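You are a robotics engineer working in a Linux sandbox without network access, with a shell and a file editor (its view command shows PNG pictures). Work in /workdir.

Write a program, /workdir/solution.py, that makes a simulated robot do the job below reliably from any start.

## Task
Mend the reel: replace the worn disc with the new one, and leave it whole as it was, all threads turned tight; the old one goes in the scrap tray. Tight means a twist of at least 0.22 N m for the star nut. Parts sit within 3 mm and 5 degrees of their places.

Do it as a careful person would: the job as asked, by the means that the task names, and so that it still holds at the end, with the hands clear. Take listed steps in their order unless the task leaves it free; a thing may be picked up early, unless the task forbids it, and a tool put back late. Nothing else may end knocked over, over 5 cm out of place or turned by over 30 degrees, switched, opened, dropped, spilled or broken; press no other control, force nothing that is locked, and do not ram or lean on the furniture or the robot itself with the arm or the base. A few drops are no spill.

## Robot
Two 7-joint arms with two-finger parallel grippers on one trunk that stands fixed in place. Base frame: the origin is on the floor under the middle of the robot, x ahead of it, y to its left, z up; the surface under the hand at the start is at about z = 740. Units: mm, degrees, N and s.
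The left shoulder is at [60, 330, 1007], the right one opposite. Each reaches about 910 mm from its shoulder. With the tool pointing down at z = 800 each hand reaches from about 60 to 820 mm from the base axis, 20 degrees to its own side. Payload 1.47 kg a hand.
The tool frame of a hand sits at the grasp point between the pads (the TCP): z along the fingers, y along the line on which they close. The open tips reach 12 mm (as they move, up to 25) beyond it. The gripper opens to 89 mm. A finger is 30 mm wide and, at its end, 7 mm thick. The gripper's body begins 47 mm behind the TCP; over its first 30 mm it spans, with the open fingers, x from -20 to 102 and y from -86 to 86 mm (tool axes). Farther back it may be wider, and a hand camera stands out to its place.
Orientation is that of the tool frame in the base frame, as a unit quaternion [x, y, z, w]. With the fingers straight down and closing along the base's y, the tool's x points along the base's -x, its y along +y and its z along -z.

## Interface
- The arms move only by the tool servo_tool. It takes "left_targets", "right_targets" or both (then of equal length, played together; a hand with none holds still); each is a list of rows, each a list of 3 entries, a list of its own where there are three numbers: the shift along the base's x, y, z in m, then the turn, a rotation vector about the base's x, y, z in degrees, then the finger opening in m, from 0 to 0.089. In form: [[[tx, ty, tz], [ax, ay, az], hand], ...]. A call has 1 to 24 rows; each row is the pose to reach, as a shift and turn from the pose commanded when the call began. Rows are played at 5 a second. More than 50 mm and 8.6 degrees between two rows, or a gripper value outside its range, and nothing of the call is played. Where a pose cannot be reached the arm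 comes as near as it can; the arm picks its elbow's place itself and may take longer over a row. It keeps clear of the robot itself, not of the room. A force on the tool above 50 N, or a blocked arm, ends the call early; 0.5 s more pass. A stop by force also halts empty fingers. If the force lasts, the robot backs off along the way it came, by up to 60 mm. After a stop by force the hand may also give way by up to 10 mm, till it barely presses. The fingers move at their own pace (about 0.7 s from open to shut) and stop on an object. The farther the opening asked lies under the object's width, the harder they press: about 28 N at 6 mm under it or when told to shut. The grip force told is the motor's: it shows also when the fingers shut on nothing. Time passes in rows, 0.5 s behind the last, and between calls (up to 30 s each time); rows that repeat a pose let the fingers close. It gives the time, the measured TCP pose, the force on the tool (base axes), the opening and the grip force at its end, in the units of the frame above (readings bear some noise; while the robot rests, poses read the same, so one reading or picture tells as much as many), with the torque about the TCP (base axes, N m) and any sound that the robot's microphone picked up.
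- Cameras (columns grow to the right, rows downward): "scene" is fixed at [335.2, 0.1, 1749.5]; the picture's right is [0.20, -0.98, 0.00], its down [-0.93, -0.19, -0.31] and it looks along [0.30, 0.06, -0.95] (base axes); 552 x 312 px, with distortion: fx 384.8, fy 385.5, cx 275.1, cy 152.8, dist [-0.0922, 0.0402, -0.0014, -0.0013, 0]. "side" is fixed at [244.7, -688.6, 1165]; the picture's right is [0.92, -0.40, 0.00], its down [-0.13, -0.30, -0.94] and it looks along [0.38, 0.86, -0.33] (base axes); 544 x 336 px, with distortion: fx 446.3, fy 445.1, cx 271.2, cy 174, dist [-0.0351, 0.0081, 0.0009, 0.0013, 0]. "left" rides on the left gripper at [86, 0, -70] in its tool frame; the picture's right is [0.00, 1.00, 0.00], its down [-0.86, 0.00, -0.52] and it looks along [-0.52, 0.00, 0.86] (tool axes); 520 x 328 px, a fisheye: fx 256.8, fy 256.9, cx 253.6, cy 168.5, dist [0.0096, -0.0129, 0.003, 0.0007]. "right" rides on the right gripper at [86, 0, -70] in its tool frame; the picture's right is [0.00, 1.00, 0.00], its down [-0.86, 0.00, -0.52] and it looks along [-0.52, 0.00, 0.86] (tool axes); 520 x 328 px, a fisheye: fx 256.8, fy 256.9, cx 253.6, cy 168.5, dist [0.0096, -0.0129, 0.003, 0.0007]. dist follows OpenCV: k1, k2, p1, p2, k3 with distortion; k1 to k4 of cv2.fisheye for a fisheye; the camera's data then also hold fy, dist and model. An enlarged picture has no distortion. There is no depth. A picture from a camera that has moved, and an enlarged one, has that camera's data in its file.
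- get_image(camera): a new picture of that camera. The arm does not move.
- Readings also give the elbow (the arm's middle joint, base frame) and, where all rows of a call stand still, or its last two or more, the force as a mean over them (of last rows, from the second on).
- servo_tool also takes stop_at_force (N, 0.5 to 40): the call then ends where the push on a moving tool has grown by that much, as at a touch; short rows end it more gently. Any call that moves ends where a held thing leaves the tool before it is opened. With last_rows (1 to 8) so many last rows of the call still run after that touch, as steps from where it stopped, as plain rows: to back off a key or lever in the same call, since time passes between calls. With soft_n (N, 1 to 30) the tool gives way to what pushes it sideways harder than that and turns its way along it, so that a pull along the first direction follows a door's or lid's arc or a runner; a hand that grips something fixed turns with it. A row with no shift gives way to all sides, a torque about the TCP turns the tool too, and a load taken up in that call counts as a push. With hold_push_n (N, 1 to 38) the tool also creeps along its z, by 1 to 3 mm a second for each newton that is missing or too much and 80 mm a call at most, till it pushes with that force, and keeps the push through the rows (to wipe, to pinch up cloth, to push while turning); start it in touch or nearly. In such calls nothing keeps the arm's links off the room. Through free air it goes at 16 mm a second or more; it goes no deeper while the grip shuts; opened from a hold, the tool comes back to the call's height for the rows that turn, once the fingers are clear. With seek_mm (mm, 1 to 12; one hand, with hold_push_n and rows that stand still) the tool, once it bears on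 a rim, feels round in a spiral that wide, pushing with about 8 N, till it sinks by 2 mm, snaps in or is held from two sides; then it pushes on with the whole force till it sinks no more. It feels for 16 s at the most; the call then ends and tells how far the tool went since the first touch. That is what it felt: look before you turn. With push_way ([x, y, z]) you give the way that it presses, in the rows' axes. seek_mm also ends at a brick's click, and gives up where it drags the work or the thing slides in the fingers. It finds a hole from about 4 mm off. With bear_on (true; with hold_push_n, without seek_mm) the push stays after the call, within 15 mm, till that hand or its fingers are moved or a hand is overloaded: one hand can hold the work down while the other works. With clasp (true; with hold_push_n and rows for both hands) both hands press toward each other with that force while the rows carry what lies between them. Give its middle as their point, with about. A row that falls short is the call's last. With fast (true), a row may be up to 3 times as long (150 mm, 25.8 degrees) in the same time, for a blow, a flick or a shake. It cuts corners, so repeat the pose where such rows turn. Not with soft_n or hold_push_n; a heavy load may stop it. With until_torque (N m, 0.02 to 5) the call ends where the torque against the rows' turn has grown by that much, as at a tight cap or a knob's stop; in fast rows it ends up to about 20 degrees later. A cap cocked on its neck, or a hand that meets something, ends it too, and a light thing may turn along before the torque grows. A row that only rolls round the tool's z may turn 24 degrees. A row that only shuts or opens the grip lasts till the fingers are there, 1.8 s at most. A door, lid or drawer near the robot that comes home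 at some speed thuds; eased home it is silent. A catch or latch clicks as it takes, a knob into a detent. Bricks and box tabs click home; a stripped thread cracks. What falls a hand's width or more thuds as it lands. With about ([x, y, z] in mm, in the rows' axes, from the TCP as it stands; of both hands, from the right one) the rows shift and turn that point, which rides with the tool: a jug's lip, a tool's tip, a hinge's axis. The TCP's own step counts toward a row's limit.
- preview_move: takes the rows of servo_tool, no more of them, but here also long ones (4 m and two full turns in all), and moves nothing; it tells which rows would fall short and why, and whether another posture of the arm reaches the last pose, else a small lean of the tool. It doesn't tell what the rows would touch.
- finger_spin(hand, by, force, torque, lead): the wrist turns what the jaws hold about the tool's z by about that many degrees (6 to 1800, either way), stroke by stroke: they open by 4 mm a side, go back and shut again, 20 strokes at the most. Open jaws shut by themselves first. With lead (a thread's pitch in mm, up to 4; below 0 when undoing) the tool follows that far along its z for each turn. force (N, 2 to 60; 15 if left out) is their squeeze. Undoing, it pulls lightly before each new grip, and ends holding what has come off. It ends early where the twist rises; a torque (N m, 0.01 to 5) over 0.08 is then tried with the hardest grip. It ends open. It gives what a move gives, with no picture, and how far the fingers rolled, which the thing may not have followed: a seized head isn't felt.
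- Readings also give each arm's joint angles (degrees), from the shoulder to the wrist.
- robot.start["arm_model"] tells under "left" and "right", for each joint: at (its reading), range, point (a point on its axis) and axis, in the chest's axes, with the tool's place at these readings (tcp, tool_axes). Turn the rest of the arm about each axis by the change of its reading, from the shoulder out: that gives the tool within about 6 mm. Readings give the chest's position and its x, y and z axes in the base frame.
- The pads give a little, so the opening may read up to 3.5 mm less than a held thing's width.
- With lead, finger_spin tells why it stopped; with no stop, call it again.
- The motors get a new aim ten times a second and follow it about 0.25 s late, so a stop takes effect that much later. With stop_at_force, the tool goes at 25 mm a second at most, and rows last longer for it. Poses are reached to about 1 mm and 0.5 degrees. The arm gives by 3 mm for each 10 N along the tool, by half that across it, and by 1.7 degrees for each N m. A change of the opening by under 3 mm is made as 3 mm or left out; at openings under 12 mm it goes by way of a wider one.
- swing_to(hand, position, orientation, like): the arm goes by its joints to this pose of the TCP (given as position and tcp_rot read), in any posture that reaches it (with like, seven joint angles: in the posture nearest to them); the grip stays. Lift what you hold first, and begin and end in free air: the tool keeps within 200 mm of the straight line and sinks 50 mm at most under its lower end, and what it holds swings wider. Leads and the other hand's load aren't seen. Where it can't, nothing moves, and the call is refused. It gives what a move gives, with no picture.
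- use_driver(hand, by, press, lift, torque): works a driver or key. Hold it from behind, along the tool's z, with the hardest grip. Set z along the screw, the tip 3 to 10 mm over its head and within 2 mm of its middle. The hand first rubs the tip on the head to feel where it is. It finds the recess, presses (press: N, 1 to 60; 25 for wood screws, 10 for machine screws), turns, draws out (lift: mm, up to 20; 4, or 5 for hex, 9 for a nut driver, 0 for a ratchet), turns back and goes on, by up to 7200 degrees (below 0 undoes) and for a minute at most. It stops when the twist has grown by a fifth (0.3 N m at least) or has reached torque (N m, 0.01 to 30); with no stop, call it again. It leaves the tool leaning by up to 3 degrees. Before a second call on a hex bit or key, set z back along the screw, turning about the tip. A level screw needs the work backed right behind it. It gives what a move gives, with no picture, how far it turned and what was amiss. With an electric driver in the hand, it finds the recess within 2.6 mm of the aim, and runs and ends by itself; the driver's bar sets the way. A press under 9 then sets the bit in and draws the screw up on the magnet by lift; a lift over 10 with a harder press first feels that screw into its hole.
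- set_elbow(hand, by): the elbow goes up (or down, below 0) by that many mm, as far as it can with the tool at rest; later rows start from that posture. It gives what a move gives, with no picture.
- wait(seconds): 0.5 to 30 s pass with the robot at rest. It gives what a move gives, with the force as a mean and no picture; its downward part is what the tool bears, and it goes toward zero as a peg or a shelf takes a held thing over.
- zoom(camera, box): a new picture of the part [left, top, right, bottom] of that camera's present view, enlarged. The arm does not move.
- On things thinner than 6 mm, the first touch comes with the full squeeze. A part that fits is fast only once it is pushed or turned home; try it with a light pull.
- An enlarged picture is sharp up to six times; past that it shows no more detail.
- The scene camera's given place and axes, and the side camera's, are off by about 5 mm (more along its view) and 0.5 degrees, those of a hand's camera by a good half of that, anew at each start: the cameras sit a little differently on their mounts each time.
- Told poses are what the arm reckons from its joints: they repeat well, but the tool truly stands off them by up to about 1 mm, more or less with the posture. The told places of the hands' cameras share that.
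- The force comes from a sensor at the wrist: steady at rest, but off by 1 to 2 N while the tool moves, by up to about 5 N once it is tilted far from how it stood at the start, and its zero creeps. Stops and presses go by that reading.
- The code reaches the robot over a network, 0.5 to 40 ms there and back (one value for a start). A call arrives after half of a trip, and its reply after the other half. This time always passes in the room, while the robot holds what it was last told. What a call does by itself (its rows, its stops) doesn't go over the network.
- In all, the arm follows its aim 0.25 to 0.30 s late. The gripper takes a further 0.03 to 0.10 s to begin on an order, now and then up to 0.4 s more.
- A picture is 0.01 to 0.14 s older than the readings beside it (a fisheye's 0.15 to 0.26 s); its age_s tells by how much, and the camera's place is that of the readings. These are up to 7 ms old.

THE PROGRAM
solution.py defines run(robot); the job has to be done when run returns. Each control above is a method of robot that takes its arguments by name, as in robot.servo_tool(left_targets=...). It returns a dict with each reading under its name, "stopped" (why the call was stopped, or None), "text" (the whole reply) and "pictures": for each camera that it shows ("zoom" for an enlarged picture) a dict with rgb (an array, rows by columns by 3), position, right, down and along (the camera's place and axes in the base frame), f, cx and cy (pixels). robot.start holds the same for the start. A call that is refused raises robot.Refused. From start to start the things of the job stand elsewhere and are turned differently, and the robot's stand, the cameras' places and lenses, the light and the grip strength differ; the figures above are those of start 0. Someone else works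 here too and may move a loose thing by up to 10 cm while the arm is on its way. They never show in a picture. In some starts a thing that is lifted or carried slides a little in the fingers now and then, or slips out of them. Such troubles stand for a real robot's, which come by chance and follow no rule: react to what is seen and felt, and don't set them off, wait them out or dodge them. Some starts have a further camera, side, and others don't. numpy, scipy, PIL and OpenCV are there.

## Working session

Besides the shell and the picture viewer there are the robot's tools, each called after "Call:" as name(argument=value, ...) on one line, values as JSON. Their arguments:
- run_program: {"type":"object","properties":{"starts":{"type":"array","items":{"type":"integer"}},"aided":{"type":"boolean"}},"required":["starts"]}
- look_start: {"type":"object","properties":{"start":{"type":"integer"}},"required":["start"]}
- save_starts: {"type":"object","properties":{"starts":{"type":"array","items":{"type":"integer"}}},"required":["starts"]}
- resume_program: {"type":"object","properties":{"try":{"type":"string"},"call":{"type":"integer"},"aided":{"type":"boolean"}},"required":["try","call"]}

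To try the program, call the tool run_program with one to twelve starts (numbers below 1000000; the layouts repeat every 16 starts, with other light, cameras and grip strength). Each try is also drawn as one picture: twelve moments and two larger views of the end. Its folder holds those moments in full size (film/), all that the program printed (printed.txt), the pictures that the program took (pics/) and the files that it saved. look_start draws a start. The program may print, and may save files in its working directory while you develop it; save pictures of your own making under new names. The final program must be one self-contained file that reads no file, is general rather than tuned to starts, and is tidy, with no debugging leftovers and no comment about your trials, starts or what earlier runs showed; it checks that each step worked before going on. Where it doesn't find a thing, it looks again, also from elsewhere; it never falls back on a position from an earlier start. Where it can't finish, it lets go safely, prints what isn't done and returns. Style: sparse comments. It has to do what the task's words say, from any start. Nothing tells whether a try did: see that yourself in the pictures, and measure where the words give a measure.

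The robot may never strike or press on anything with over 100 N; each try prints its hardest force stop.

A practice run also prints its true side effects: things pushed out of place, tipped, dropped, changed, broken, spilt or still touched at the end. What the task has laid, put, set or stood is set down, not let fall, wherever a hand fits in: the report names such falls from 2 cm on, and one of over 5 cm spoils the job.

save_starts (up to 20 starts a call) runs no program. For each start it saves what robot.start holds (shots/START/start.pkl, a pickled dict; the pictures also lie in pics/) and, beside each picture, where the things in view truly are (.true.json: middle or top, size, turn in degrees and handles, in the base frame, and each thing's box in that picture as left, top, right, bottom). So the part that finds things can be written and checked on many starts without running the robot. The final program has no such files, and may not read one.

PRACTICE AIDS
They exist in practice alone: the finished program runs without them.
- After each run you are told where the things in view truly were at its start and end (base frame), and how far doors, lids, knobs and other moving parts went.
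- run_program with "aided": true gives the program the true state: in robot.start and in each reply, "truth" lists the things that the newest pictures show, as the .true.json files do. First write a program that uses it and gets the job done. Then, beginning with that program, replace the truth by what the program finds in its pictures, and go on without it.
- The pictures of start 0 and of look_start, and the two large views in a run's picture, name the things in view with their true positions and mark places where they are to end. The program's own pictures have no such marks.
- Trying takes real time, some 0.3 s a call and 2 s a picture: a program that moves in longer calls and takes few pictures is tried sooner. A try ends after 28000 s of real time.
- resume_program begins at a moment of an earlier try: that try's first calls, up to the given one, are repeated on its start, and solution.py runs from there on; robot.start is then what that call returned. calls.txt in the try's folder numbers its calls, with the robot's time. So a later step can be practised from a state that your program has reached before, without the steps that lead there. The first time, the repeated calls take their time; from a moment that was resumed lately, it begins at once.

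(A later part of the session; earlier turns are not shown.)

```bash
cd /workdir && cat src/e_job.py
```

```text
# ---------------------------------------------------------------- the job

@dataclass
class Sighting:
    place: np.ndarray
    yaw: float
    view: View
    mounted: bool = False


class Job:
    def __init__(self, robot):
        self.robot = robot
        self.arms = [Arm(robot, "left"), Arm(robot, "right")]
        self.main = self.arms[0]
        self.bench = BENCH
        self.axis = self.tray = self.crank_yaw = self.card_gap = None
        self.places = {}        # where each part was last seen or left
        self.tried = []         # places and yaws of moves to the bench that came to nothing
        self.bare = self.paper = np.zeros(Chart.XY.shape[:2], bool)

    def steps(self):
        yield "find the reel", self.survey
        for part in (NUT, COLLAR, CRANK, SPOOL):
            yield f"take off the {part.name}", partial(self.strip, part)
        yield "put the worn disc in the scrap tray", self.scrap
        for part in (NEW_DISC, SPOOL, CRANK, COLLAR):
            yield f"put on the {part.name}", partial(self.mount, part)
        yield "screw on the star nut and tighten it", self.fasten

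    def persist(self, step):
        """Repeat a step until it finds itself done."""
        for _ in range(TRIES):
            try:
                self.free_hands()
                if step():
                    return True
            except (Missed, self.robot.Refused) as trouble:
                print(f"Trying again: {trouble}")
        return False

    def free_hands(self):
        for arm in self.arms:
            if arm.part:
                self.park(arm)
            elif arm.pose[2] < self.bench + TRAVEL - 1:
                arm.move(opening=min(89, max(arm.opening, arm.width + SPREAD * (arm.opening < arm.width - 3))))
                self.rise(arm)

    # ------------------------------------------------------------ getting about

    def nearest(self, spot):
        return min(self.arms, key=lambda arm: apart(arm.shoulder, spot))

    def looker(self, spot):
        return self.main if self.main.reaches([*spot[:2], self.bench + TRAVEL]) else self.nearest(spot)

    def seat(self, part):
        return np.array([*self.axis, self.bench + part.seat])

    def rise(self, arm):
        if arm.pose[2] < self.bench + TRAVEL - 1:
            if abs(arm.pose[4]) > 2 and arm.pose[2] < self.bench + RUN_IN:
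                arm.move(arm.pose[:3] - RUN_IN * arm.rotation.apply(UP), step=15)
            above = [*arm.pose[:2], self.bench + TRAVEL]
            arm.move(arm.within_reach(above, *arm.pose[3:]), step=15 if arm.part else 25)

    def withdraw(self, arm):
        rest = np.array([340, 400 * arm.sign, self.bench + 260])
        if np.linalg.norm(arm.pose[:3] - rest) > 1:
            self.rise(arm)
            arm.move(rest, yaw=90 * arm.sign, tilt=0)

    def hover(self, arm, spot, yaw=None, tilt=0.0, height=TRAVEL, opening=None):
        """Bring one hand over a spot, as near as it reaches, with the other out of the way."""
        for other in self.arms:
            if other is not arm:
                self.withdraw(other)
        self.rise(arm)
        yaw = 90 * arm.sign if yaw is None else yaw
        place = arm.within_reach([*spot[:2], self.bench + height], yaw, tilt)
        if abs(arm.pose - [*place, yaw, tilt]).max() > 0.3 or opening not in (None, arm.opening):
            arm.move(place, yaw=yaw, tilt=tilt, opening=opening, rest=1)
            if abs(arm.reading("joint angles")[0]) > 145:
                arm.raise_elbow()
                arm.move(place, yaw=yaw, tilt=tilt)

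    def approach(self, arm, tcp, yaw, tilt, opening=None):
        start = tcp - RUN_IN * attitude(yaw, tilt).apply(UP)
        self.hover(arm, start, yaw, tilt, opening=opening)
        arm.move(start, step=25)

    def yaws(self, arm, part, yaw):
        """Hand yaws that suit a part lying at `yaw`, the handiest first."""
        period = {CRANK: 180, NUT: 60}.get(part, 10)
        first = 55 + (arm.sign * (yaw if part.period else 0) - 55) % period
        return sorted(arm.sign * np.arange(first, 305, period), key=lambda option: abs(abs(option) - 90))

    def reel_yaw(self):
        return self.yaws(self.main, CRANK, self.crank_yaw)[0]

    def risk(self, points, room):
        """How close these points come to things: inf at the reel or card, by degrees at low things."""
        height = points[:, 2] - self.bench
        stacked = apart(self.places[SPOOL], self.axis) < 5
        reel = np.linalg.norm(points[:, :2] - self.axis, axis=1) - np.where(height < 85, 30 if stacked else 8, 8)
        tall = min((Chart.at(self.card_gap, points) + 0.25 * height).min(), reel[height < SPINDLE_TOP + 8].min())
        if tall < 2:
            return np.inf
        gaps, height = room(points[height < 44]), height[height < 44]
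        return (2.5 * np.clip(8 - gaps[height < 27].min(initial=tall), 0, 20)
                + np.clip(6 - gaps.min(initial=tall), 0, 12))

    def plan(self, options, part, place, room, favourite):
        """Of these (arm, yaw, tilt, grasp), the safest and plainest, as arm, yaw, tilt and TCP."""
        outline = np.vstack([hand_outline(part.width), hand_outline(part.width + SPREAD)])
        best, least = None, np.inf
        for arm, yaw, tilt, grasp in options:
            rotation = attitude(yaw, tilt)
            tcp = place - rotation.apply(grasp)
            cost = abs(tilt) + abs(abs(yaw) - 90) / 30 + 15 * (arm is not favourite or tilt != 0)
            cost += sum(max(0, 40 - 2 * abs(wrap(yaw - tried, 180)))
                        for spot, tried in self.tried if apart(spot, place) < 10)
            if cost < least and all(arm.reaches(tcp - back * rotation.apply(UP), yaw, tilt) for back in (0, RUN_IN)):
                cost += self.risk(tcp + rotation.apply(outline), room)
                if cost < least:
                    best, least = (arm, yaw, tilt, tcp), cost
        if best and least > 0: log(f"  plan cost {least:.1f} {best[0].side} yaw {best[1]:.0f} tilt {best[2]}")  #DBG
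        return best

    def free_spot(self, part, arms):
        """An open place on the bench near the reel that these arms reach."""
        room = Chart.signed_distance(~self.bare)
        for other, place in self.places.items():
            if other is not part:
                room = np.minimum(room, Chart.distance(place) - other.extent)
        if self.tray is not None:
            room = np.minimum(room, Chart.distance(self.tray) - 80)
        room = np.minimum(room - part.extent, self.card_gap - 80)
        room = np.minimum(room, Chart.distance(self.axis) - 105)
        for arm in arms:
            room = np.where(abs(Chart.distance(arm.shoulder) - 490) < 170, room, -1)
        cost = (Chart.distance(self.axis) + 0.7 * np.max([Chart.distance(arm.shoulder) for arm in arms], axis=0)
                + 30 * np.maximum(45 - room, 0))
        cell = np.unravel_index(np.argmin(np.where(room > 15, cost, np.inf)), cost.shape)
        if room[cell] <= 15:
            raise Missed(f"no room on the bench for the {part.name}")
        return np.array([*Chart.XY[cell], self.bench])

    # ------------------------------------------------------------ looking

    def outlooks(self):
        """Wide views from one place after another."""
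        for spot in OUTLOOKS:
            arm = self.nearest(spot)
            self.hover(arm, spot, 60 * arm.sign, height=270)
            yield arm, arm.view()

    def survey(self):
        views = [View(self.robot.start["pictures"][arm.side]) for arm in self.arms]
        for views in itertools.chain([views], ([view] for _, view in self.outlooks())):
            reels, discs = [], []
            for view in views:
                chart = Chart(view, self.bench + 5)
                self.bare, self.paper = self.bare | chart.bare, self.paper | chart.masks["paper"]
                discs += chart.spots(NEW_DISC)
                reels += Chart(view, self.bench + 68).reels()
                self.see_tray(view)
            card = Chart.grown(Chart.share(self.paper & ~self.bare, 10) > 0.6, 30, -30) & ~self.bare
            self.card_gap = Chart.signed_distance(Chart.grown(card, -25, 25))
            if discs and NEW_DISC not in self.places:
                self.places[NEW_DISC] = max(discs, key=lambda disc: disc[1])[0]
            for spot, _ in sorted(reels, key=lambda reel: -reel[1])[:2]:
                if Chart.at(self.card_gap, spot) > 20 and self.measure_reel(spot):
                    return True
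        raise Missed("the reel is not in sight")

    def see_tray(self, view):
        trays = Chart(view, self.bench + 16).trays()
        if trays:
            self.tray = trays[0][0]
        return bool(trays)

    def calibrate(self, arm, part, place, height):
        """Look at a part from two opposite sides: the mean is its place, the rest the camera's error."""
        seen = []
        arm.lens_error = np.zeros(3)
        for yaw in (270, 90):
            self.hover(arm, place, yaw * arm.sign, height=height)
            view = arm.close_up(place + part.height * UP, part.extent + 18)
            found, part_yaw, score = fit_level(view, part, place, 9, depth=10)
            log(f"  calibrate {found} yaw {part_yaw:.1f} score {score:.2f}")  #DBG
            if score < SURE:
                raise Missed(f"lost sight of the {part.name}")
            seen.append((found + part.height * UP, view.origin))
        top = (seen[0][0][2] + seen[1][0][2]) / 2
        faces = [origin + (face - origin) * (top - origin[2]) / (face - origin)[2] for face, origin in seen]
        if apart(*faces) > 16:
            raise Missed(f"the {part.name} has moved")
        place = np.array([*np.mean(faces, axis=0)[:2], place[2]])
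        arm.lens_error = arm.rotation.inv().apply(place + part.height * UP - faces[1])
        arm.calibrated = True
        log(f"  lens error {arm.side} {arm.lens_error} place {place}")  #DBG
        return place

    def measure_reel(self, spot):
        arm = self.main = self.nearest(spot)
        place = np.array([*spot, self.bench + NUT.seat])
        self.hover(arm, spot, height=220, opening=60)
        place, _, score = fit_level(arm.close_up(place, 65), NUT, place, 33)
        log(f"  reel {spot} -> {place} score {score:.2f}")  #DBG
        if score < SURE:
            return False
        self.axis = self.calibrate(arm, NUT, place, 190)[:2]
        error = self.nut_top() - (self.bench + NUT.seat + NUT.height)
        if abs(error) > 12:
            raise Missed("the top of the reel is not where it was seen")
        self.bench += error
        arm.lens_error += arm.rotation.inv().apply(error * UP)
        self.hover(arm, self.axis, height=190, opening=60)
        _, yaw, score = fit_on_axis(arm.close_up(self.seat(CRANK), 85), CRANK, self.seat(CRANK), 0)
        self.crank_yaw = wrap(yaw)
        log(f"  bench {self.bench:.2f} crank {self.crank_yaw:.1f} score {score:.2f} tray {self.tray}")  #DBG
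        self.places.update({part: self.axis for part in (NUT, COLLAR, CRANK, SPOOL, WORN_DISC)})
        return True

    def nut_top(self):
        """Height of the nut's top, by touch."""
        arm, tips = self.main, tip_reach(0)
        top = self.bench + NUT.seat + NUT.height
        self.hover(arm, self.axis, opening=0)
        if arm.lower(top + tips + 4) > 2:
            arm.move(z=arm.pose[2] + 3)
        arm.lower(top + tips - 14, step=1, force=3)
        top = arm.position[2] - tips - 0.5
        self.rise(arm)
        return top

    def see_mounted(self, part, yaw=None):
        self.hover(self.main, self.axis, self.reel_yaw() if yaw is None else yaw, opening=part.width + SPREAD)
        seat = self.seat(part)
        rise = SPINDLE_TOP - part.seat
        view = self.main.close_up(seat + (rise / 2 + part.height) * UP, part.extent + 12 + rise / 4)
        height, yaw, score = fit_on_axis(view, part, seat, rise)
        log(f"  mounted? {part.name} +{height:.1f} yaw {yaw:.1f} score {score:.2f} {truth(part)}")  #DBG
        return Sighting(seat + height * UP, yaw, view, True) if score > SURE - 0.09 else None

    def see_loose(self, arm, part, view, near):
        """The part on the bench, if this wide view shows it."""
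        spots = Chart(view, self.bench + part.height).spots(part)
        for spot, _, yaw in sorted(spots, key=lambda spot: apart(spot[0], near) / 400 - spot[1]):
            place = np.array([*spot, self.bench])
            place, yaw, score = fit_level(arm.close_up(place, part.extent + 25), part, place, 12, yaw,
                                          20 if part is CRANK else None)
            if score > SURE or _ > 0.7: log(f"  loose? {part.name} {spot} {_:.2f} -> {place} yaw {yaw:.1f} score {score:.2f} {truth(part)}")  #DBG
            if score > SURE:
                return Sighting(place, yaw, view)
        return None

    def sightings(self, part):
        near = self.places.get(part, self.axis)
        if apart(near, self.axis) > 5:
            arm = self.looker(near)
            self.hover(arm, near)
            yield self.see_loose(arm, part, arm.view(), near)
        yield self.see_mounted(part)
        yield self.see_loose(self.main, part, self.main.view(), near)
        yield self.see_mounted(part, self.reel_yaw() + self.main.sign * (180 if abs(self.reel_yaw()) < 125 else -70))
        yield self.see_loose(self.main, part, self.main.view(), near)
        for arm, view in self.outlooks():
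            yield self.see_loose(arm, part, view, near)

    def locate(self, part):
        found = next(filter(None, self.sightings(part)), None)
        if found is None:
            self.robot.get_image(camera="scene"); log(f"GIVE UP {part.name} {truth(part)}"); raise RuntimeError("lost")  #DBG
            raise Missed(f"the {part.name} is not in sight")
        self.places[part] = found.place
        return found

    # ------------------------------------------------------------ handling

    def pick(self, part, found, favourite):
        """Lift a part off the bench, upright in the favoured hand if that can be."""
        if apart(found.view.origin, found.place) > 170:
            arm = self.looker(found.place)
            self.hover(arm, found.place)
            found = self.see_loose(arm, part, arm.view(), found.place)
            if found is None:
                raise Missed(f"lost sight of the {part.name}")
        room = Chart(found.view, self.bench).room_around(part, found.place, found.yaw)
        options = [(arm, yaw, tilt, grasp_of(part, tilt))
                   for tilt in TILTS for arm in self.arms for yaw in self.yaws(arm, part, found.yaw)]
        plan = self.plan(options, part, found.place, room, favourite)
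        if plan is None:
            raise Missed(f"no hand can get at the {part.name}")
        arm, yaw, tilt, tcp = plan
        self.tried.append((found.place, yaw))
        if not arm.calibrated:
            self.calibrate(arm, part, found.place, TRAVEL)
        self.approach(arm, tcp, yaw, tilt, part.width + SPREAD)
        place, part_yaw, score = fit_level(arm.close_up(found.place, part.extent + 20), part, found.place, 9,
                                           found.yaw, min(6, part.period))
        log(f"  last look {place} yaw {part_yaw:.1f} score {score:.2f} {truth(part)}")  #DBG
        if score < SURE or apart(place, found.place) > 6:
            raise Missed(f"the {part.name} has been moved")
        if tilt == 0:
            arm.move([*place[:2], arm.pose[2] - 10], yaw=yaw + part_yaw - found.yaw, rest=1)
        else:
            place = found.place
        if arm.lower(tcp[2]) > 2.5:
            raise Missed(f"the fingers met something beside the {part.name}")
        arm.grip(part)
        self.tried.pop()
        arm.hold(part, place, part_yaw)
        if arm is self.main and tilt == 0:
            arm.first_sight = arm.sight_held()[0]
        self.rise(arm)
        return arm

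    def set_down(self, arm, place, yaw, tilt):
        part = arm.part
        tcp = place - attitude(yaw, tilt).apply(arm.grasp)
        self.places[part] = place
        self.approach(arm, tcp, yaw, tilt)
        gap = arm.lower(tcp[2] + 12, step=5) + 12
        if gap > 14:
            self.bare = self.bare & (Chart.distance(place) > 30)
            raise Missed(f"something lies where the {part.name} was to go")
        gap = arm.lower(tcp[2] - 5, step=1.5, force=3) - 5
        log(f"  set down {part.name} at {place} gap {gap:.1f}")  #DBG
        arm.release(part)
        self.rise(arm)

    def park(self, arm):
        """Set down what a hand holds; the discs where either arm reaches them."""
        arms = self.arms if arm.part in (NEW_DISC, WORN_DISC) or arm is not self.main else [arm]
        self.set_down(arm, self.free_spot(arm.part, arms), arm.pose[3], arm.level)

    def fetch(self, part, found):
        """Take a part upright in the main hand, or else move it to where that can be done."""
        arm = self.pick(part, found, self.main)
        if arm is self.main and arm.level == 0:
            return True
        self.park(arm)
        return False

    def lowest(self):
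        """The TCP's height when the palm is just clear of the spindle."""
        return self.bench + SPINDLE_TOP - PALM + 0.5

    def grip_mounted(self, part, found):
        arm = self.main
        rise = found.place[2] - self.seat(part)[2]
        place = self.seat(part) + (rise if rise > 2.5 else 0) * UP
        yaw = self.yaws(arm, part, found.yaw)[0] if part.period else self.reel_yaw()
        self.hover(arm, self.axis, yaw, opening=part.width + SPREAD)
        if arm.lower(max(place[2] + part.hold + tip_reach(part.width), self.lowest())) > 2:
            raise Missed(f"the fingers met something on the way to the {part.name}")
        arm.grip(part)
        return place

    def take_off(self, part, found):
        place = self.grip_mounted(part, found)
        if part is NUT:
            place = self.unscrew(place)
        self.main.hold(part, place, self.main.pose[3] if part is NUT else found.yaw)
        self.rise(self.main)
        return self.main

    def over_spindle(self, yaw):
        """Bring the held part's bore just over the spindle, as it now sits in the fingers."""
        arm, part = self.main, self.main.part
        entry = np.array([*self.axis, self.bench + SPINDLE_TOP + 8])
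        tcp = entry - attitude(yaw).apply(arm.grasp)
        self.hover(arm, tcp, yaw)
        arm.move(z=tcp[2], rest=1)
        sight, score = arm.sight_held()
        x, z, tilt, _ = sight - arm.first_sight
        if score < SURE - 0.1 or abs(tilt) > 8 or abs(x + z) > 4 or abs(z) > 8:
            raise Missed(f"the {part.name} has shifted in the fingers")

    def push_home(self, underside):
        """Slide the held part down the spindle, feeling for the bore wherever it catches."""
        arm = self.main
        goal = max(underside + arm.grasp[2], self.lowest())
        for _ in range(3):
            arm.lower(max(goal - 2, self.lowest()), force=5)
            if arm.position[2] < goal + 3.2:
                break
            before = arm.position  #DBG
            arm.move(rest=1, hold_push_n=5, seek_mm=4)
            log(f"  seek {before} -> {arm.position}")  #DBG
        log(f"  home {arm.part.name} {arm.position} over goal {arm.position[2] - goal:.1f}")  #DBG
        if arm.position[2] - arm.grasp[2] > max(self.bench + SPINDLE_TOP - 8, underside + 3.2):
            raise Missed(f"the {arm.part.name} does not go onto the spindle")

    # ------------------------------------------------------------ the nut

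    def regrip(self, way, underside):
        """Take the nut anew, with as much of the wrist's travel ahead as its lobes allow."""
        arm = self.main
        arm.move(opening=NUT.width + SPREAD)
        back = 60 * ((WRIST + way * arm.wrist) // 60)
        arm.move(yaw=arm.pose[3] - way * back, roll=23)
        arm.move([*self.axis, underside + NUT.hold + tip_reach(NUT.width)])
        arm.grip(NUT)

    def unscrew(self, place):
        """Turn the gripped nut until it lifts; where its underside then is."""
        arm, seat = self.main, self.seat(NUT)[2]
        underside = place[2]
        for _ in range(14):
            by = WRIST - arm.wrist
            arm.move(yaw=arm.pose[3] + by, roll=23)
            underside += PITCH * by / 360
            if underside > seat + NUT_TRAVEL:
                underside = seat + NUT_TRAVEL
                hang, start = arm.pose[2] - underside, arm.pose[2]
                if arm.move(z=start + 9, step=1.5, stop_at_force=6):
                    return np.array([*self.axis, arm.pose[2] - hang])
                arm.move(z=start)
            self.regrip(1, underside)
        raise Missed("the star nut does not come off")

    def screw(self, underside):
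        """Turn the gripped nut down until it bears the full twist."""
        arm, seat = self.main, self.seat(NUT)[2]
        for _ in range(16):
            if arm.wrist + WRIST < 70:
                self.regrip(-1, underside)
            rise, yaw = underside - seat, arm.pose[3]
            arm.move(z=arm.pose[2] - (1.5 if rise > NUT_TRAVEL - 1.5 else 0.4))
            free = arm.move(yaw=yaw - (arm.wrist + WRIST), roll=23 if rise > 1.5 else 13, until_torque=0.1)
            underside = max(seat, underside - PITCH * (yaw - arm.pose[3]) / 360)
            if not free: log(f"  screw rise {underside - seat:.1f} F {arm.reading('ft_force')} w {arm.width}")  #DBG
            if not free and self.tighten(underside):
                return
        raise Missed("the star nut does not draw tight")

    def tighten(self, underside):
        """Turn in small steps, reading the torque that each one takes; False if it does not build up."""
        arm = self.main
        if arm.wrist + WRIST < 70:
            self.regrip(-1, underside)
        twists, width = [0.0, 0.0], arm.width
        for count in range(16):
            arm.move(yaw=arm.pose[3] - 4)
            twists.append(arm.reading("moment")[2])
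            twist, yielding = np.mean(twists[-3:]), arm.width > width + 1
            if twist > (TIGHT + 0.05 if yielding else TWIST):
                log(f"  tight {(np.array(twists) * 100).astype(int)} w {width} {arm.width}")  #DBG
                return True
            if yielding or count > 5 and twist < 0.08:
                break
        log(f"  not tight {(np.array(twists) * 100).astype(int)} w {width} {arm.width}")  #DBG
        return False

    # ------------------------------------------------------------ the steps

    def strip(self, part):
        found = self.locate(part)
        if found.mounted:
            arm = self.take_off(part, found)
            self.set_down(arm, self.free_spot(part, [arm]), self.reel_yaw() if part is NUT else arm.pose[3], 0)
        return not found.mounted

    def scrap(self):
        if self.tray is None and not any(self.see_tray(view) for _, view in self.outlooks()):
            raise Missed("the scrap tray is not in sight")
        found = self.locate(WORN_DISC)
        if found.mounted:
            arm = self.take_off(WORN_DISC, found)
        elif Chart(found.view, self.bench + TRAY_FLOOR).in_tray(found.place):
            return True
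        else:
            arm = self.pick(WORN_DISC, found, self.nearest(self.tray))
        for _ in range(3):
            place = np.array([*self.tray, self.bench + TRAY_FLOOR])
            options = [(arm, yaw, arm.level + tilt, arm.grasp)
                       for yaw in self.yaws(arm, WORN_DISC, 0) for tilt in (0, 6, 12, 17)]
            plan = self.plan(options, WORN_DISC, place, lambda points: np.full(len(points), np.inf), arm)
            if plan is None or arm is not self.nearest(place) and any(apart(spot, place) < 10 for spot, _ in self.tried):
                self.park(arm)
                return False
            _, yaw, tilt, tcp = plan
            self.tried.append((place, yaw))
            self.hover(arm, tcp - RUN_IN * attitude(yaw, tilt).apply(UP), yaw, tilt)
            if not self.see_tray(arm.view()):
                break
            log(f"  tray {self.tray} {truth('scrap tray')}")  #DBG
            if apart(self.tray, place) < 10:
                self.set_down(arm, place, yaw, tilt)
                return False
        self.tray = None
        raise Missed("lost sight of the scrap tray")

    def mount(self, part):
        arm, seat = self.main, self.seat(part)
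        found = self.locate(part)
        if found.mounted:
            askew = wrap(self.crank_yaw - found.yaw) if part is CRANK else 0
            if found.place[2] - seat[2] < 2.5 and abs(askew) < 2:
                return True
            arm.hold(part, self.grip_mounted(part, found), found.yaw)
            arm.move(yaw=np.clip(arm.sign * (arm.pose[3] + askew), 40, 320) * arm.sign)
        elif self.fetch(part, found):
            yaw = self.reel_yaw()
            if part is CRANK:
                yaw = arm.sign * (arm.sign * (self.crank_yaw - arm.part_yaw) % 360)
            self.over_spindle(yaw)
        else:
            return False
        self.places[part] = self.axis
        self.push_home(seat[2])
        arm.release(part)
        self.rise(arm)
        return False

    def fasten(self):
        arm, seat = self.main, self.seat(NUT)[2]
        found = self.locate(NUT)
        if found.mounted:
            underside = self.grip_mounted(NUT, found)[2]
        elif self.fetch(NUT, found):
            underside = seat + NUT_TRAVEL
            self.over_spindle(self.reel_yaw())
            self.places[NUT] = self.axis
            self.push_home(underside)
            arm.part = None
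        else:
            return False
        self.screw(underside)
        arm.release(NUT)
        proud = self.nut_top() - seat - NUT.height
        log(f"  proud {proud:.2f}")  #DBG
        if proud > 2:
            self.take_off(NUT, self.locate(NUT))
            raise Missed(f"the star nut jammed {proud:.0f} mm above its seat")
        return True


def grasp_of(part, tilt):
    """Where a part's origin is to lie in the tool frame; tilted fingers take it near their low corner."""
    slope = abs(np.sin(np.radians(tilt)))
    from_corner = min(15, 3.5 / max(slope, 0.01))
    contact = np.array([(from_corner - 15) * np.sign(tilt), 0, tip_reach(part.width)])
    return contact - attitude(0, tilt).inv().apply(UP) * (part.hold + from_corner * slope - 0.5 * (tilt != 0))


def run(robot):
    robot = Spy(robot)  #DBG
    job = Job(robot)
    steps = list(job.steps())
    while steps and job.persist(steps[0][1]):
        log(f"DONE {steps[0][0]}")  #DBG
        steps.pop(0)

    def stand_clear():
        for arm in job.arms:
            job.withdraw(arm)
        return True
    job.persist(stand_clear)
    print("Not done: " + "; ".join(name for name, _ in steps) if steps else "The reel is mended.")
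```

Call:
run_program(starts=[11,7,5,12,2,3,4,6,8,9,10,13], aided=true)

```text
start 11: the program crashed; ended at 232 s after 187 calls; force stops 0; side effects: none; picture: runs/013_start11/film.png
truly, at the start (base frame, mm): new disc middle [770.0, -57.0, 744.0], turned -179.0 degrees; reel spool middle [690.0, 150.0, 802.0], turned -90.0 degrees; reel crank middle [690.0, 136.0, 835.0], turned -90.0 degrees; spring collar middle [690.0, 150.0, 836.0], turned -90.0 degrees; star nut middle [690.0, 150.0, 847.0], turned -90.0 degrees; worn disc middle [690.0, 150.0, 780.0], turned -90.0 degrees; scrap tray top [612.0, -79.0, 744.0], turned -61.0 degrees; scrap tray middle [612.0, -79.0, 752.0], turned -61.0 degrees
truly, at the end (base frame, mm): new disc middle [770.0, -57.0, 744.0], turned -179.0 degrees; reel spool middle [690.0, 150.0, 802.0], turned -90.0 degrees; reel crank middle [471.0, 274.0, 751.0], turned -69.0 degrees; spring collar middle [541.0, 118.0, 745.0], turned -90.0 degrees; star nut middle [544.0, 194.0, 746.0], turned -148.0 degrees; worn disc middle [690.0, 150.0, 780.0], turned -90.0 degrees; scrap tray top [612.0, -79.0, 744.0], turned -61.0 degrees
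> [ 304.9  333.  1176. ] [ 171.4  -47.4 -139.4   68.7  -29.9   74.   -59.2] [690.  150.8 899.6]
 159.2 c102 p11   mounted? crank +2.0 yaw -90.2 score 0.40 T[690, 136] z815 y-90 t4
 160.4 c103 p11     elbow [ 307.2  336.  1173.9] [ 170.3  -48.2 -137.3   68.7  -31.6   74.4  -58.9] [689.8 150.4 898.6]
 161.3 c104 p11        -> [ 302.9  327.  1178.9] [ 173.1  -46.4 -142.7   69.   -27.3   73.2  -60.8] [689.8 150.2 898.6]
 166.4 c107 p11   grip crank [690.  150.7 845.2] w 22.1 f 25.4 F [ 1.8  0.  -0.1]
 169.7 c109 p11     stop [454.5 216.  897.9] F [ 0.5 -0.2 -0.3]  the held thing left the tool; the commanded pose is now the
 169.7 c109 p11     LOST crank [454.5 216.  897.9] w 12.0
Trying again: the crank slipped out of the fingers
 170.7 c113 p14   loose? crank [238. 136.] 0.73 -> [235.7 142.9 738.8] yaw 10.7 score 0.20 T[471, 274] z738 y-69 t90
 173.8 c116 p16     elbow [ 310.9  344.1 1166.2] [ 167.8  -50.5 -131.8   68.1  -36.5   76.1  -56.2] [690.5 150.6 898.3]
 174.8 c117 p16        -> [ 307.1  335.  1173.9] [ 170.7  -48.1 -137.9   68.6  -31.3   74.3  -58.4] [690.3 150.7 898.4]
 175.5 c119 p17   mounted? crank +35.3 yaw -14.0 score 0.08 T[471, 274] z738 y-69 t90
 175.5 c121 p19   loose? crank [459.3 282.3] 0.72 -> [447.7 289.1 738.8] yaw 289.0 score 0.21 T[471, 274] z738 y-69 t90
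 181.9 c125 p22     elbow [ 309.   340.9 1169.9] [ 168.8  -49.5 -134.    68.5  -34.3   75.3  122.8] [689.9 150.2 898.1]
 182.8 c126 p22        -> [ 305.2  331.1 1177. ] [ 171.9  -47.1 -140.4   68.9  -29.1   73.6  120.5] [690.1 150.4 898.4]
 183.6 c128 p23   mounted? crank +35.3 yaw -104.1 score 0.11 T[471, 274] z738 y-69 t90
 230.8 c187 p67 GIVE UP crank T[471, 274] z738 y-69 t90
Traceback (most recent call last):
  File "solution.py", line 1106, in run
    while steps and job.persist(steps[0][1]):
                    ~~~~~~~~~~~^^^^^^^^^^^^^
  File "solution.py", line 587, in persist
    if step():
       ~~~~^^
  File "solution.py", line 1013, in strip
    found = self.locate(part)
  File "solution.py", line 827, in locate
    self.robot.get_image(camera="scene"); log(f"GIVE UP {part.name} {truth(part)}"); raise RuntimeError("lost")  #DBG
                                                                                     ^^^^^^^^^^^^^^^^^^^^^^^^^^
RuntimeError: lost

start 7: the program ran to its end; ended at 274 s after 159 calls; force stops 0; side effects: none; picture: runs/013_start7/film.png
truly, at the start (base frame, mm): new disc middle [673.0, -109.0, 744.0], turned 85.0 degrees; reel spool middle [640.0, 100.0, 802.0], turned -90.0 degrees; reel crank middle [640.0, 86.0, 835.0], turned -90.0 degrees; spring collar middle [640.0, 100.0, 836.0], turned -90.0 degrees; star nut middle [640.0, 100.0, 847.0], turned -90.0 degrees; scrap tray top [559.0, -123.0, 744.0], turned 178.0 degrees; scrap tray middle [559.0, -123.0, 752.0], turned 178.0 degrees
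truly, at the end (base frame, mm): new disc middle [673.0, -109.0, 744.0], turned 85.0 degrees; reel spool middle [494.0, 60.0, 757.0], turned -91.0 degrees; reel crank middle [378.0, 196.0, 756.0], turned -90.0 degrees; spring collar middle [541.0, 214.0, 745.0], turned -93.0 degrees; star nut middle [498.0, 151.0, 746.0], turned -149.0 degrees; worn disc middle [640.0, 101.0, 780.0], turned -90.0 degrees; scrap tray top [559.0, -123.0, 744.0], turned 178.0 degrees; scrap tray middle [559.0, -123.0, 752.0], turned 178.0 degrees
     -> [ 191.2  326.  1274.1] [ 163.1  -18.7 -127.2  113.6  -17.9   55.9  -44.9] [494.3  60.1 898.9]
 182.9 c108 p14   set down spool at [494.   60.  738.8] gap 3.6
 186.8 c111 p14     elbow [ 218.9  362.9 1255.9] [ 150.9  -28.3 -111.   112.4  -30.7   60.5  -36.2] [494.1  59.8 899.1]
 187.9 c112 p14        -> [ 193.   328.1 1272.9] [ 162.2  -19.4 -125.8  113.3  -19.    56.6  -44.3] [493.9  59.7 899.1]
 188.6 c115 p16   loose? spool [494.  60.] 0.97 -> [493.7  61.3 738.8] yaw 0.0 score 0.61 T[494, 60] z740 y-91 t0
 188.6 c115 p16 DONE take off the spool
 190.5 c116 p16     elbow [ 292.2  343.  1192.8] [ 166.6  -44.5 -128.5   80.6  -35.4   71.7  -48.9] [639.5 100.8 898.4]
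 191.5 c117 p16        -> [ 285.2  330.9 1201. ] [ 170.3  -41.6 -135.    81.   -30.1   69.7  -51.6] [639.3 100.6 898.5]
 192.2 c119 p17   mounted? worn disc +2.5 yaw 0.0 score 0.59 T[640, 101] z776 y-90 t0
Trying again: the fingers met something on the way to the worn disc
 200.2 c123 p18   mounted? worn disc +4.0 yaw 0.0 score 0.59 T[640, 101] z776 y-90 t0
Trying again: the fingers met something on the way to the worn disc
 208.1 c127 p19   mounted? worn disc +4.1 yaw 0.0 score 0.61 T[640, 101] z776 y-90 t0
Trying again: the fingers met something on the way to the worn disc
 216.1 c131 p20   mounted? worn disc +4.0 yaw 0.0 score 0.58 T[640, 101] z776 y-90 t0
Trying again: the fingers met something on the way to the worn disc
 223.9 c135 p21   mounted? worn disc +3.0 yaw 0.0 score 0.57 T[640, 101] z776 y-90 t0
Trying again: the fingers met something on the way to the worn disc
 231.9 c139 p22   mounted? worn disc +4.3 yaw 0.0 score 0.63 T[640, 101] z776 y-90 t0
Trying again: the fingers met something on the way to the worn disc
 239.8 c143 p23   mounted? worn disc +4.0 yaw 0.0 score 0.60 T[640, 101] z776 y-90 t0
Trying again: the fingers met something on the way to the worn disc
 247.7 c147 p24   mounted? worn disc +3.1 yaw 0.0 score 0.56 T[640, 101] z776 y-90 t0
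Trying again: the fingers met something on the way to the worn disc
 255.5 c151 p25   mounted? worn disc +2.0 yaw 0.0 score 0.57 T[640, 101] z776 y-90 t0
Trying again: the fingers met something on the way to the worn disc
 263.4 c155 p26   mounted? worn disc +4.0 yaw 0.0 score 0.55 T[640, 101] z776 y-90 t0
Trying again: the fingers met something on the way to the worn disc
Not done: put the worn disc in the scrap tray; put on the new disc; put on the spool; put on the crank; put on the collar; screw on the star nut and tighten it

start 5: the program crashed; ended at 220 s after 170 calls; force stops 0; side effects: none; picture: runs/013_start5/film.png
truly, at the start (base frame, mm): new disc middle [601.0, -11.0, 744.0], turned -84.0 degrees; reel spool middle [590.0, 100.0, 802.0], turned -90.0 degrees; reel crank middle [590.0, 86.0, 835.0], turned -90.0 degrees; spring collar middle [590.0, 100.0, 836.0], turned -90.0 degrees; star nut middle [590.0, 100.0, 847.0], turned -90.0 degrees; worn disc middle [590.0, 100.0, 780.0], turned -90.0 degrees; scrap tray top [467.0, -69.0, 744.0], turned -105.0 degrees; scrap tray middle [467.0, -69.0, 752.0], turned -105.0 degrees
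truly, at the end (base frame, mm): new disc middle [601.0, -11.0, 744.0], turned -84.0 degrees; reel spool middle [590.0, 100.0, 802.0], turned -90.0 degrees; reel crank middle [374.0, 250.0, 756.0], turned -90.0 degrees; spring collar middle [492.0, 217.0, 745.0], turned -94.0 degrees; star nut middle [450.0, 155.0, 746.0], turned -90.0 degrees; worn disc middle [590.0, 100.0, 780.0], turned -90.0 degrees; scrap tray top [467.0, -69.0, 744.0], turned -105.0 degrees; scrap tray middle [467.0, -69.0, 752.0], turned -105.0 degrees
0.78 T[590, 100] z841 y-90 t0
 120.7 c66 p5   set down star nut at [450.  154.  740.3] gap 0.6
 123.4 c70 p7   loose? star nut [450. 154.] 0.92 -> [449.6 153.5 740.3] yaw 30.1 score 0.87 T[450, 155] z740 y-90 t0
 123.4 c70 p7 DONE take off the star nut
 125.4 c72 p8   mounted? collar +1.6 yaw 0.0 score 0.67 T[590, 100] z831 y-90 t1
 129.3 c74 p8   grip collar [590.3  99.9 858.6] w 21.9 f 24.9 F [ 0.2 -0.6  0. ]
 138.6 c79 p8   set down collar at [492.  216.  740.3] gap -0.1
 141.4 c83 p10   loose? collar [492. 214.] 0.98 -> [492.2 217.  740.3] yaw 0.0 score 0.81 T[492, 217] z740 y-94 t0
 141.4 c83 p10 DONE take off the collar
 143.9 c85 p11   mounted? crank +2.5 yaw -90.6 score 0.41 T[590, 86] z815 y-90 t4
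 150.2 c88 p11   grip crank [590.7  99.6 846.4] w 21.9 f 25.3 F [ 0.5 -0.3  0.5]
 160.5 c93 p11   set down crank at [374.  264.  740.3] gap -1.2
 164.2 c98 p13   loose? crank [140. 280.] 0.71 -> [135.3 291.1 740.3] yaw 9.9 score 0.16 T[374, 250] z739 y-90 t1
 164.2 c100 p15   loose? crank [140.3 385.7] 0.70 -> [127.7 397.2 740.3] yaw 20.9 score 0.08 T[374, 250] z739 y-90 t1
 167.3 c103 p17   mounted? crank +10.5 yaw 103.1 score 0.09 T[374, 250] z739 y-90 t1
 173.6 c110 p23   mounted? crank +11.0 yaw -106.3 score 0.12 T[374, 250] z739 y-90 t1
 186.7 c128 p37   loose? crank [ 140. -200.] 0.70 -> [ 144.7 -187.5  740.3] yaw -15.8 score 0.06 T[374, 250] z739 y-90 t1
 191.7 c134 p41   loose? crank [526.7 522.3] 0.71 -> [526.7 508.8 740.3] yaw 240.2 score 0.14 T[374, 250] z739 y-90 t1
 214.7 c161 p61   loose? crank [ 140. -432.] 0.71 -> [ 147.1 -446.4  740.3] yaw -21.8 score 0.15 T[374, 250] z739 y-90 t1
 219.2 c170 p68 GIVE UP crank T[374, 250] z739 y-90 t1
Traceback (most recent call last):
  File "solution.py", line 1106, in run
    while steps and job.persist(steps[0][1]):
                    ~~~~~~~~~~~^^^^^^^^^^^^^
  File "solution.py", line 587, in persist
    if step():
       ~~~~^^
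  File "solution.py", line 1013, in strip
    found = self.locate(part)
  File "solution.py", line 827, in locate
    self.robot.get_image(camera="scene"); log(f"GIVE UP {part.name} {truth(part)}"); raise RuntimeError("lost")  #DBG
                                                                                     ^^^^^^^^^^^^^^^^^^^^^^^^^^
RuntimeError: lost

start 12: the program ran to its end; ended at 980 s after 693 calls; force stops 0; side effects: none; picture: runs/013_start12/film.png
truly, at the start (base frame, mm): new disc middle [499.0, 50.0, 744.0], turned 4.0 degrees; reel spool middle [590.0, 50.0, 802.0], turned -90.0 degrees; reel crank middle [590.0, 36.0, 835.0], turned -90.0 degrees; spring collar middle [590.0, 50.0, 836.0], turned -90.0 degrees; star nut middle [590.0, 50.0, 847.0], turned -90.0 degrees; worn disc middle [590.0, 50.0, 780.0], turned -90.0 degrees; scrap tray top [589.0, -188.0, 744.0], turned 143.0 degrees; scrap tray middle [589.0, -188.0, 752.0], turned 143.0 degrees
truly, at the end (base frame, mm): new disc middle [590.0, 50.0, 780.0], turned -73.0 degrees; reel spool middle [590.0, 50.0, 802.0], turned -160.0 degrees; reel crank middle [590.0, 37.0, 835.0], turned -90.0 degrees; spring collar middle [590.0, 50.0, 836.0], turned -91.0 degrees; star nut middle [590.0, 50.0, 847.0], turned 172.0 degrees; worn disc middle [587.0, -187.0, 748.0], turned -93.0 degrees; scrap tray top [589.0, -188.0, 744.0], turned 143.0 degrees; scrap tray middle [589.0, -188.0, 752.0], turned 143.0 degrees
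3.9 c577 p145   plan cost 33.0 left yaw 90 tilt 0
 806.4 c580 p146   last look [330.3 156.8 739.5] yaw 270.1 score 0.58 T[330, 144] z739 y-90 t1
 812.0 c583 p146   grip crank [330.3 157.1 766.5] w 21.8 f 25.6 F [-0.4 -0.6  0.3]
 812.0 c584 p147   held crank [330.4 157.1 739.5] x -4.9 z 2.2 tilt -1.2 yaw 2.2 score 0.49 T[330, 145] z739 y-90 t1
 818.0 c588 p148   held crank [589.5  49.4 860.1] x -2.8 z 0.4 tilt 1.6 yaw 0.0 score 0.49 T[590, 38] z860 y-90 t1
 828.0 c590 p148     stop [588.6  48.2 845.4] F [ 0.7 -0.6  0.9]  it sank and bears again, or is held from two sides; the com
 828.0 c590 p148   seek [589.2  48.1 863. ] -> [588.6  48.2 845.4]
 828.8 c591 p148   home crank [589.7  48.  845.4] over goal -0.1
 832.6 c595 p149   mounted? crank +2.0 yaw -90.6 score 0.40 T[590, 36] z815 y-89 t4
 832.6 c595 p149 DONE put on the crank
 834.7 c598 p151   loose? collar [422.  58.] 0.96 -> [421.4  60.4 739.5] yaw 0.0 score 0.81 T[422, 61] z740 y-90 t0
 836.1 c600 p152   last look [421.2  60.  739.5] yaw 0.0 score 0.75 T[422, 61] z740 y-90 t0
 842.0 c603 p152   grip collar [421.   60.  766.2] w 21.8 f 25.0 F [-0.3 -0.1  0.2]
 842.0 c604 p153   held collar [421.   60.1 739.2] x 1.8 z -2.8 tilt 3.4 yaw 0.0 score 0.75 T[421, 61] z740 y-90 t0
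 847.4 c608 p154   held collar [589.1  48.8 860.3] x 1.1 z -2.5 tilt 3.4 yaw 0.0 score 0.75 T[590, 50] z861 y-90 t0
 849.8 c609 p154   home collar [590.1  49.  857.6] over goal 0.1
 851.7 c612 p155   mounted? collar +1.3 yaw 0.0 score 0.74 T[590, 50] z831 y-90 t4
 851.7 c612 p155 DONE put on the collar
 853.6 c615 p157   loose? star nut [460. 126.] 0.91 -> [460.5 126.8 739.5] yaw 31.0 score 0.87 T[461, 127] z740 y-149 t0
 853.6 c615 p157   plan cost 0.0 left yaw 91 tilt 0
 856.1 c618 p158   last look [460.5 127.3 739.5] yaw 31.0 score 0.87 T[461, 127] z740 y-149 t0
 861.6 c622 p159   held star nut [460.7 126.9 740.1] x 0.6 z -0.8 tilt 0.0 yaw 0.0 score 0.80 T[461, 127] z740 y-149 t1
 867.5 c626 p160   held star nut [589.1  49.8 860.1] x 0.4 z -0.4 tilt 0.0 yaw 0.0 score 0.74 T[590, 50] z860 y-150 t1
 869.5 c627 p160   home star nut [589.6  49.7 873.9] over goal 0.1
 952.6 c671 p160     stop [589.2  49.  868.1] F [-1.  -0.5  1. ]  the torque grew by the amount asked; the commanded pose is 
 952.6 c671 p160   screw rise 0.3 F [-1.  -0.5  1. ] w 32.4
 966.4 c686 p160   tight [ 0  0  7 12 14 15 18 23 25 25 42 39 52] w 32.8 33.1
 977.0 c692 p160   proud 0.10
 977.0 c692 p160 DONE screw on the star nut and tighten it
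The reel is mended.

start 2: the program crashed; ended at 200 s after 155 calls; force stops 0; side effects: none; picture: runs/013_start2/film.png
truly, at the start (base frame, mm): new disc middle [646.0, 45.0, 744.0], turned 178.0 degrees; reel spool middle [640.0, 200.0, 802.0], turned -90.0 degrees; reel crank middle [640.0, 186.0, 835.0], turned -90.0 degrees; spring collar middle [640.0, 200.0, 836.0], turned -90.0 degrees; star nut middle [640.0, 200.0, 847.0], turned -90.0 degrees; worn disc middle [640.0, 200.0, 780.0], turned -90.0 degrees; scrap tray top [653.0, -77.0, 744.0], turned 180.0 degrees; scrap tray middle [653.0, -77.0, 752.0], turned 180.0 degrees
truly, at the end (base frame, mm): new disc middle [646.0, 45.0, 744.0], turned 178.0 degrees; reel spool middle [640.0, 200.0, 802.0], turned -90.0 degrees; reel crank middle [557.0, 116.0, 756.0], turned 8.0 degrees; spring collar middle [479.0, 231.0, 745.0], turned -90.0 degrees; star nut middle [551.0, 220.0, 746.0], turned 7.0 degrees; worn disc middle [640.0, 200.0, 780.0], turned -90.0 degrees; scrap tray top [653.0, -77.0, 744.0], turned 180.0 degrees; leaflet middle [945.0, 214.0, 873.0], turned -102.0 degrees
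0.2  0.2]  the held thing left the tool; the commanded pose is now the
 115.5 c63 p5     LOST star nut [544.  222.3 900.3] w 23.2
Trying again: the star nut slipped out of the fingers
 118.5 c66 p7   loose? star nut [550. 218.] 0.86 -> [552.2 218.4 739.4] yaw 7.4 score 0.86 T[551, 220] z740 y7 t0
 118.5 c66 p7 DONE take off the star nut
 120.3 c68 p8   mounted? collar +0.7 yaw 0.0 score 0.62 T[640, 200] z831 y-90 t0
 124.3 c70 p8   grip collar [640.1 199.9 858.3] w 22.0 f 24.0 F [-0.1  0.  -0.1]
 133.7 c75 p8   set down collar at [478.  230.  739.4] gap 0.8
 136.5 c79 p10   loose? collar [478. 228.] 0.94 -> [479.5 229.9 739.4] yaw 0.0 score 0.81 T[479, 231] z740 y-90 t0
 136.5 c79 p10 DONE take off the collar
 138.4 c81 p11   mounted? crank +1.6 yaw -89.6 score 0.44 T[640, 186] z815 y-90 t4
 144.1 c84 p11   grip crank [639.9 199.2 845.8] w 22.0 f 23.2 F [-0.4 -0.9 -0.2]
 145.6 c85 p11     stop [640.3 199.6 900.2] F [-0.3  0.  -0.3]  the held thing left the tool; the commanded pose is now the
 145.6 c85 p11     LOST crank [640.3 199.6 900.2] w 12.1
Trying again: the crank slipped out of the fingers
 146.5 c87 p12   mounted? crank +12.8 yaw -4.2 score 0.11 T[557, 116] z739 y8 t1
 153.0 c94 p18   mounted? crank +12.3 yaw -163.9 score 0.12 T[557, 116] z739 y8 t1
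 160.8 c103 p25   loose? crank [680.3 203.7] 0.78 -> [677.6 208.6 739.4] yaw -13.7 score 0.14 T[557, 116] z739 y8 t1
 183.1 c133 p47   loose? crank [834.5 359.3] 0.71 -> [848.6 355.9 739.4] yaw 220.7 score 0.14 T[557, 116] z739 y8 t1
 190.3 c138 p50   loose? crank [689.3 185.5] 0.75 -> [699.4 181.3 739.4] yaw 36.9 score 0.14 T[557, 116] z739 y8 t1
 199.3 c155 p64 GIVE UP crank T[557, 116] z739 y8 t1
Traceback (most recent call last):
  File "solution.py", line 1106, in run
    while steps and job.persist(steps[0][1]):
                    ~~~~~~~~~~~^^^^^^^^^^^^^
  File "solution.py", line 587, in persist
    if step():
       ~~~~^^
  File "solution.py", line 1013, in strip
    found = self.locate(part)
  File "solution.py", line 827, in locate
    self.robot.get_image(camera="scene"); log(f"GIVE UP {part.name} {truth(part)}"); raise RuntimeError("lost")  #DBG
                                                                                     ^^^^^^^^^^^^^^^^^^^^^^^^^^
RuntimeError: lost

start 3: the program ran to its end; ended at 507 s after 315 calls; force stops 0; side effects: none; picture: runs/013_start3/film.png
truly, at the start (base frame, mm): new disc middle [545.0, -9.0, 744.0], turned 163.0 degrees; reel spool middle [640.0, 100.0, 802.0], turned -90.0 degrees; reel crank middle [640.0, 86.0, 835.0], turned -90.0 degrees; star nut middle [640.0, 100.0, 847.0], turned -90.0 degrees; scrap tray top [664.0, -145.0, 744.0], turned 105.0 degrees; scrap tray middle [664.0, -145.0, 752.0], turned 105.0 degrees
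truly, at the end (base frame, mm): new disc middle [640.0, 100.0, 780.0], turned 164.0 degrees; reel spool middle [640.0, 100.0, 802.0], turned -59.0 degrees; reel crank middle [640.0, 87.0, 835.0], turned -90.0 degrees; spring collar middle [640.0, 101.0, 836.0], turned -93.0 degrees; star nut middle [640.0, 100.0, 847.0], turned -129.0 degrees; worn disc middle [660.0, -145.0, 748.0], turned -45.0 degrees; scrap tray top [664.0, -145.0, 744.0], turned 105.0 degrees
   grip crank [373.3 198.7 766.5] w 22.1 f 25.7 F [0.1 0.  0.4]
 336.8 c201 p40   held crank [373.2 198.6 739.5] x -7.7 z 4.4 tilt -1.4 yaw 0.6 score 0.54 T[373, 186] z739 y-90 t1
 342.7 c205 p41   held crank [639.8 100.7 860.8] x -8.3 z 4.7 tilt -2.0 yaw 1.5 score 0.54 T[640, 88] z860 y-90 t1
 351.0 c207 p41     stop [640.3  98.2 845.6] F [0.3 0.3 0.8]  it sank and bears again, or is held from two sides; the com
 351.0 c207 p41   seek [640.   99.4 863.6] -> [640.3  98.2 845.6]
 351.8 c208 p41   home crank [640.4  98.2 845.6] over goal -0.0
 355.4 c212 p42   mounted? crank +1.8 yaw -90.2 score 0.44 T[640, 86] z815 y-90 t4
 355.4 c212 p42 DONE put on the crank
 357.2 c215 p44   loose? collar [490.  78.] 0.95 -> [489.4  79.4 739.6] yaw 0.0 score 0.81 T[490, 80] z740 y-91 t0
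 358.7 c217 p45   last look [489.4  80.2 739.6] yaw 0.0 score 0.74 T[490, 80] z740 y-91 t0
 364.4 c220 p45   grip collar [489.1  80.6 766.2] w 22.1 f 24.8 F [0.2 0.  0.4]
 364.4 c221 p46   held collar [489.1  80.6 739.2] x 2.7 z -3.2 tilt 3.0 yaw 0.0 score 0.74 T[489, 80] z740 y-91 t0
 369.4 c225 p47   held collar [639.5 100.1 860.1] x 1.0 z -2.0 tilt -2.0 yaw 0.0 score 0.71 T[639, 99] z861 y-92 t0
 377.7 c227 p47     stop [640.5 101.5 856.9] F [ 0.3 -1.1  0.3]  it sank and bears again, or is held from two sides; the com
 377.7 c227 p47   seek [640.  100.4 863. ] -> [640.5 101.5 856.9]
 378.4 c228 p47   home collar [640.6 101.5 856.9] over goal -0.7
 381.3 c232 p48   mounted? collar +0.1 yaw 0.0 score 0.71 T[640, 100] z831 y-92 t4
 381.3 c232 p48 DONE put on the collar
 383.1 c235 p50   loose? star nut [500. 154.] 0.90 -> [499.6 156.1 739.6] yaw 29.5 score 0.88 T[500, 156] z740 y-91 t0
 383.1 c235 p50   plan cost 0.0 left yaw 90 tilt 0
 386.3 c238 p51   last look [499.5 156.3 739.6] yaw 29.5 score 0.86 T[500, 156] z740 y-91 t0
 391.7 c242 p52   held star nut [499.6 155.8 739.5] x -1.4 z -0.9 tilt 0.0 yaw 0.0 score 0.76 T[499, 157] z740 y-91 t1
 397.6 c246 p53   held star nut [639.6 100.8 859.9] x -1.4 z -0.8 tilt -0.4 yaw 0.0 score 0.74 T[639, 102] z860 y-91 t1
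 399.5 c247 p53   home star nut [640.4  99.5 873.6] over goal -0.3
 487.1 c297 p53     stop [640.3  99.5 867.3] F [ 2.2 -0.2  0. ]  the torque grew by the amount asked; the commanded pose is 
 487.1 c297 p53   screw rise 0.3 F [ 2.2 -0.2  0. ] w 32.9
 495.5 c308 p53   tight [ 0  0 10 11 12 11 12 24 24 24 38 44 39] w 32.9 32.9
 503.8 c314 p53   proud 0.10
 503.8 c314 p53 DONE screw on the star nut and tighten it
The reel is mended.

start 4: the program crashed; ended at 243 s after 173 calls; force stops 0; side effects: fr worn was dropped, not set down; picture: runs/013_start4/film.png
truly, at the start (base frame, mm): new disc middle [476.0, 60.0, 744.0], turned -57.0 degrees; reel spool middle [640.0, 150.0, 802.0], turned -90.0 degrees; reel crank middle [640.0, 136.0, 835.0], turned -90.0 degrees; spring collar middle [640.0, 150.0, 836.0], turned -90.0 degrees; star nut middle [640.0, 150.0, 847.0], turned -90.0 degrees; worn disc middle [640.0, 150.0, 780.0], turned -90.0 degrees; scrap tray top [516.0, -119.0, 744.0], turned -63.0 degrees; scrap tray middle [516.0, -119.0, 752.0], turned -63.0 degrees
truly, at the end (base frame, mm): new disc middle [476.0, 60.0, 744.0], turned -57.0 degrees; reel spool middle [474.0, 318.0, 757.0], turned -90.0 degrees; reel crank middle [366.0, 214.0, 756.0], turned -90.0 degrees; spring collar middle [534.0, 260.0, 745.0], turned -90.0 degrees; star nut middle [496.0, 196.0, 746.0], turned -150.0 degrees; worn disc middle [582.0, 147.0, 757.0], turned -95.0 degrees; scrap tray top [516.0, -119.0, 744.0], turned -63.0 degrees; scrap tray middle [516.0, -119.0, 752.0], turned -63.0 degrees
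ke off the collar
 141.5 c82 p11   mounted? crank +-1.5 yaw -89.1 score 0.41 T[640, 136] z815 y-90 t4
 147.1 c85 p11   grip crank [639.5 150.7 845.7] w 22.0 f 24.9 F [ 2.1  0.  -0.3]
 157.2 c90 p11   set down crank at [366.  228.  739.6] gap -0.7
 160.8 c95 p13   loose? crank [364. 228.] 0.62 -> [364.5 225.6 739.6] yaw 270.0 score 0.65 T[366, 214] z739 y-90 t1
 160.8 c95 p13 DONE take off the crank
 163.2 c97 p14   mounted? spool +-1.7 yaw 0.0 score 0.56 T[640, 150] z785 y-90 t0
 169.2 c99 p14   grip spool [639.6 150.8 816.5] w 53.6 f 24.6 F [ 1.7 -0.3  0.3]
 179.6 c104 p14   set down spool at [474.  318.  739.6] gap 0.5
 183.2 c109 p16   loose? spool [472. 316.] 0.94 -> [472.8 317.1 739.6] yaw 0.0 score 0.81 T[474, 318] z740 y-90 t0
 183.2 c109 p16 DONE take off the spool
 185.3 c111 p17   mounted? worn disc +-2.5 yaw 0.0 score 0.54 T[640, 150] z776 y-90 t0
 191.7 c113 p17   grip worn disc [639.7 151.  806.9] w 38.0 f 25.2 F [1.9 0.6 2.3]
 193.8 c114 p17     stop [639.2 150.8 899.5] F [ 0.2  0.  -0.2]  the held thing left the tool; the commanded pose is now the
 193.8 c114 p17     LOST worn disc [639.2 150.8 899.5] w 27.6
Trying again: the worn disc slipped out of the fingers
 195.1 c116 p18   mounted? worn disc +77.1 yaw 0.0 score 0.12 T[582, 147] z738 y-95 t131
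 201.1 c123 p24   mounted? worn disc +15.0 yaw 0.0 score 0.15 T[582, 147] z738 y-95 t131
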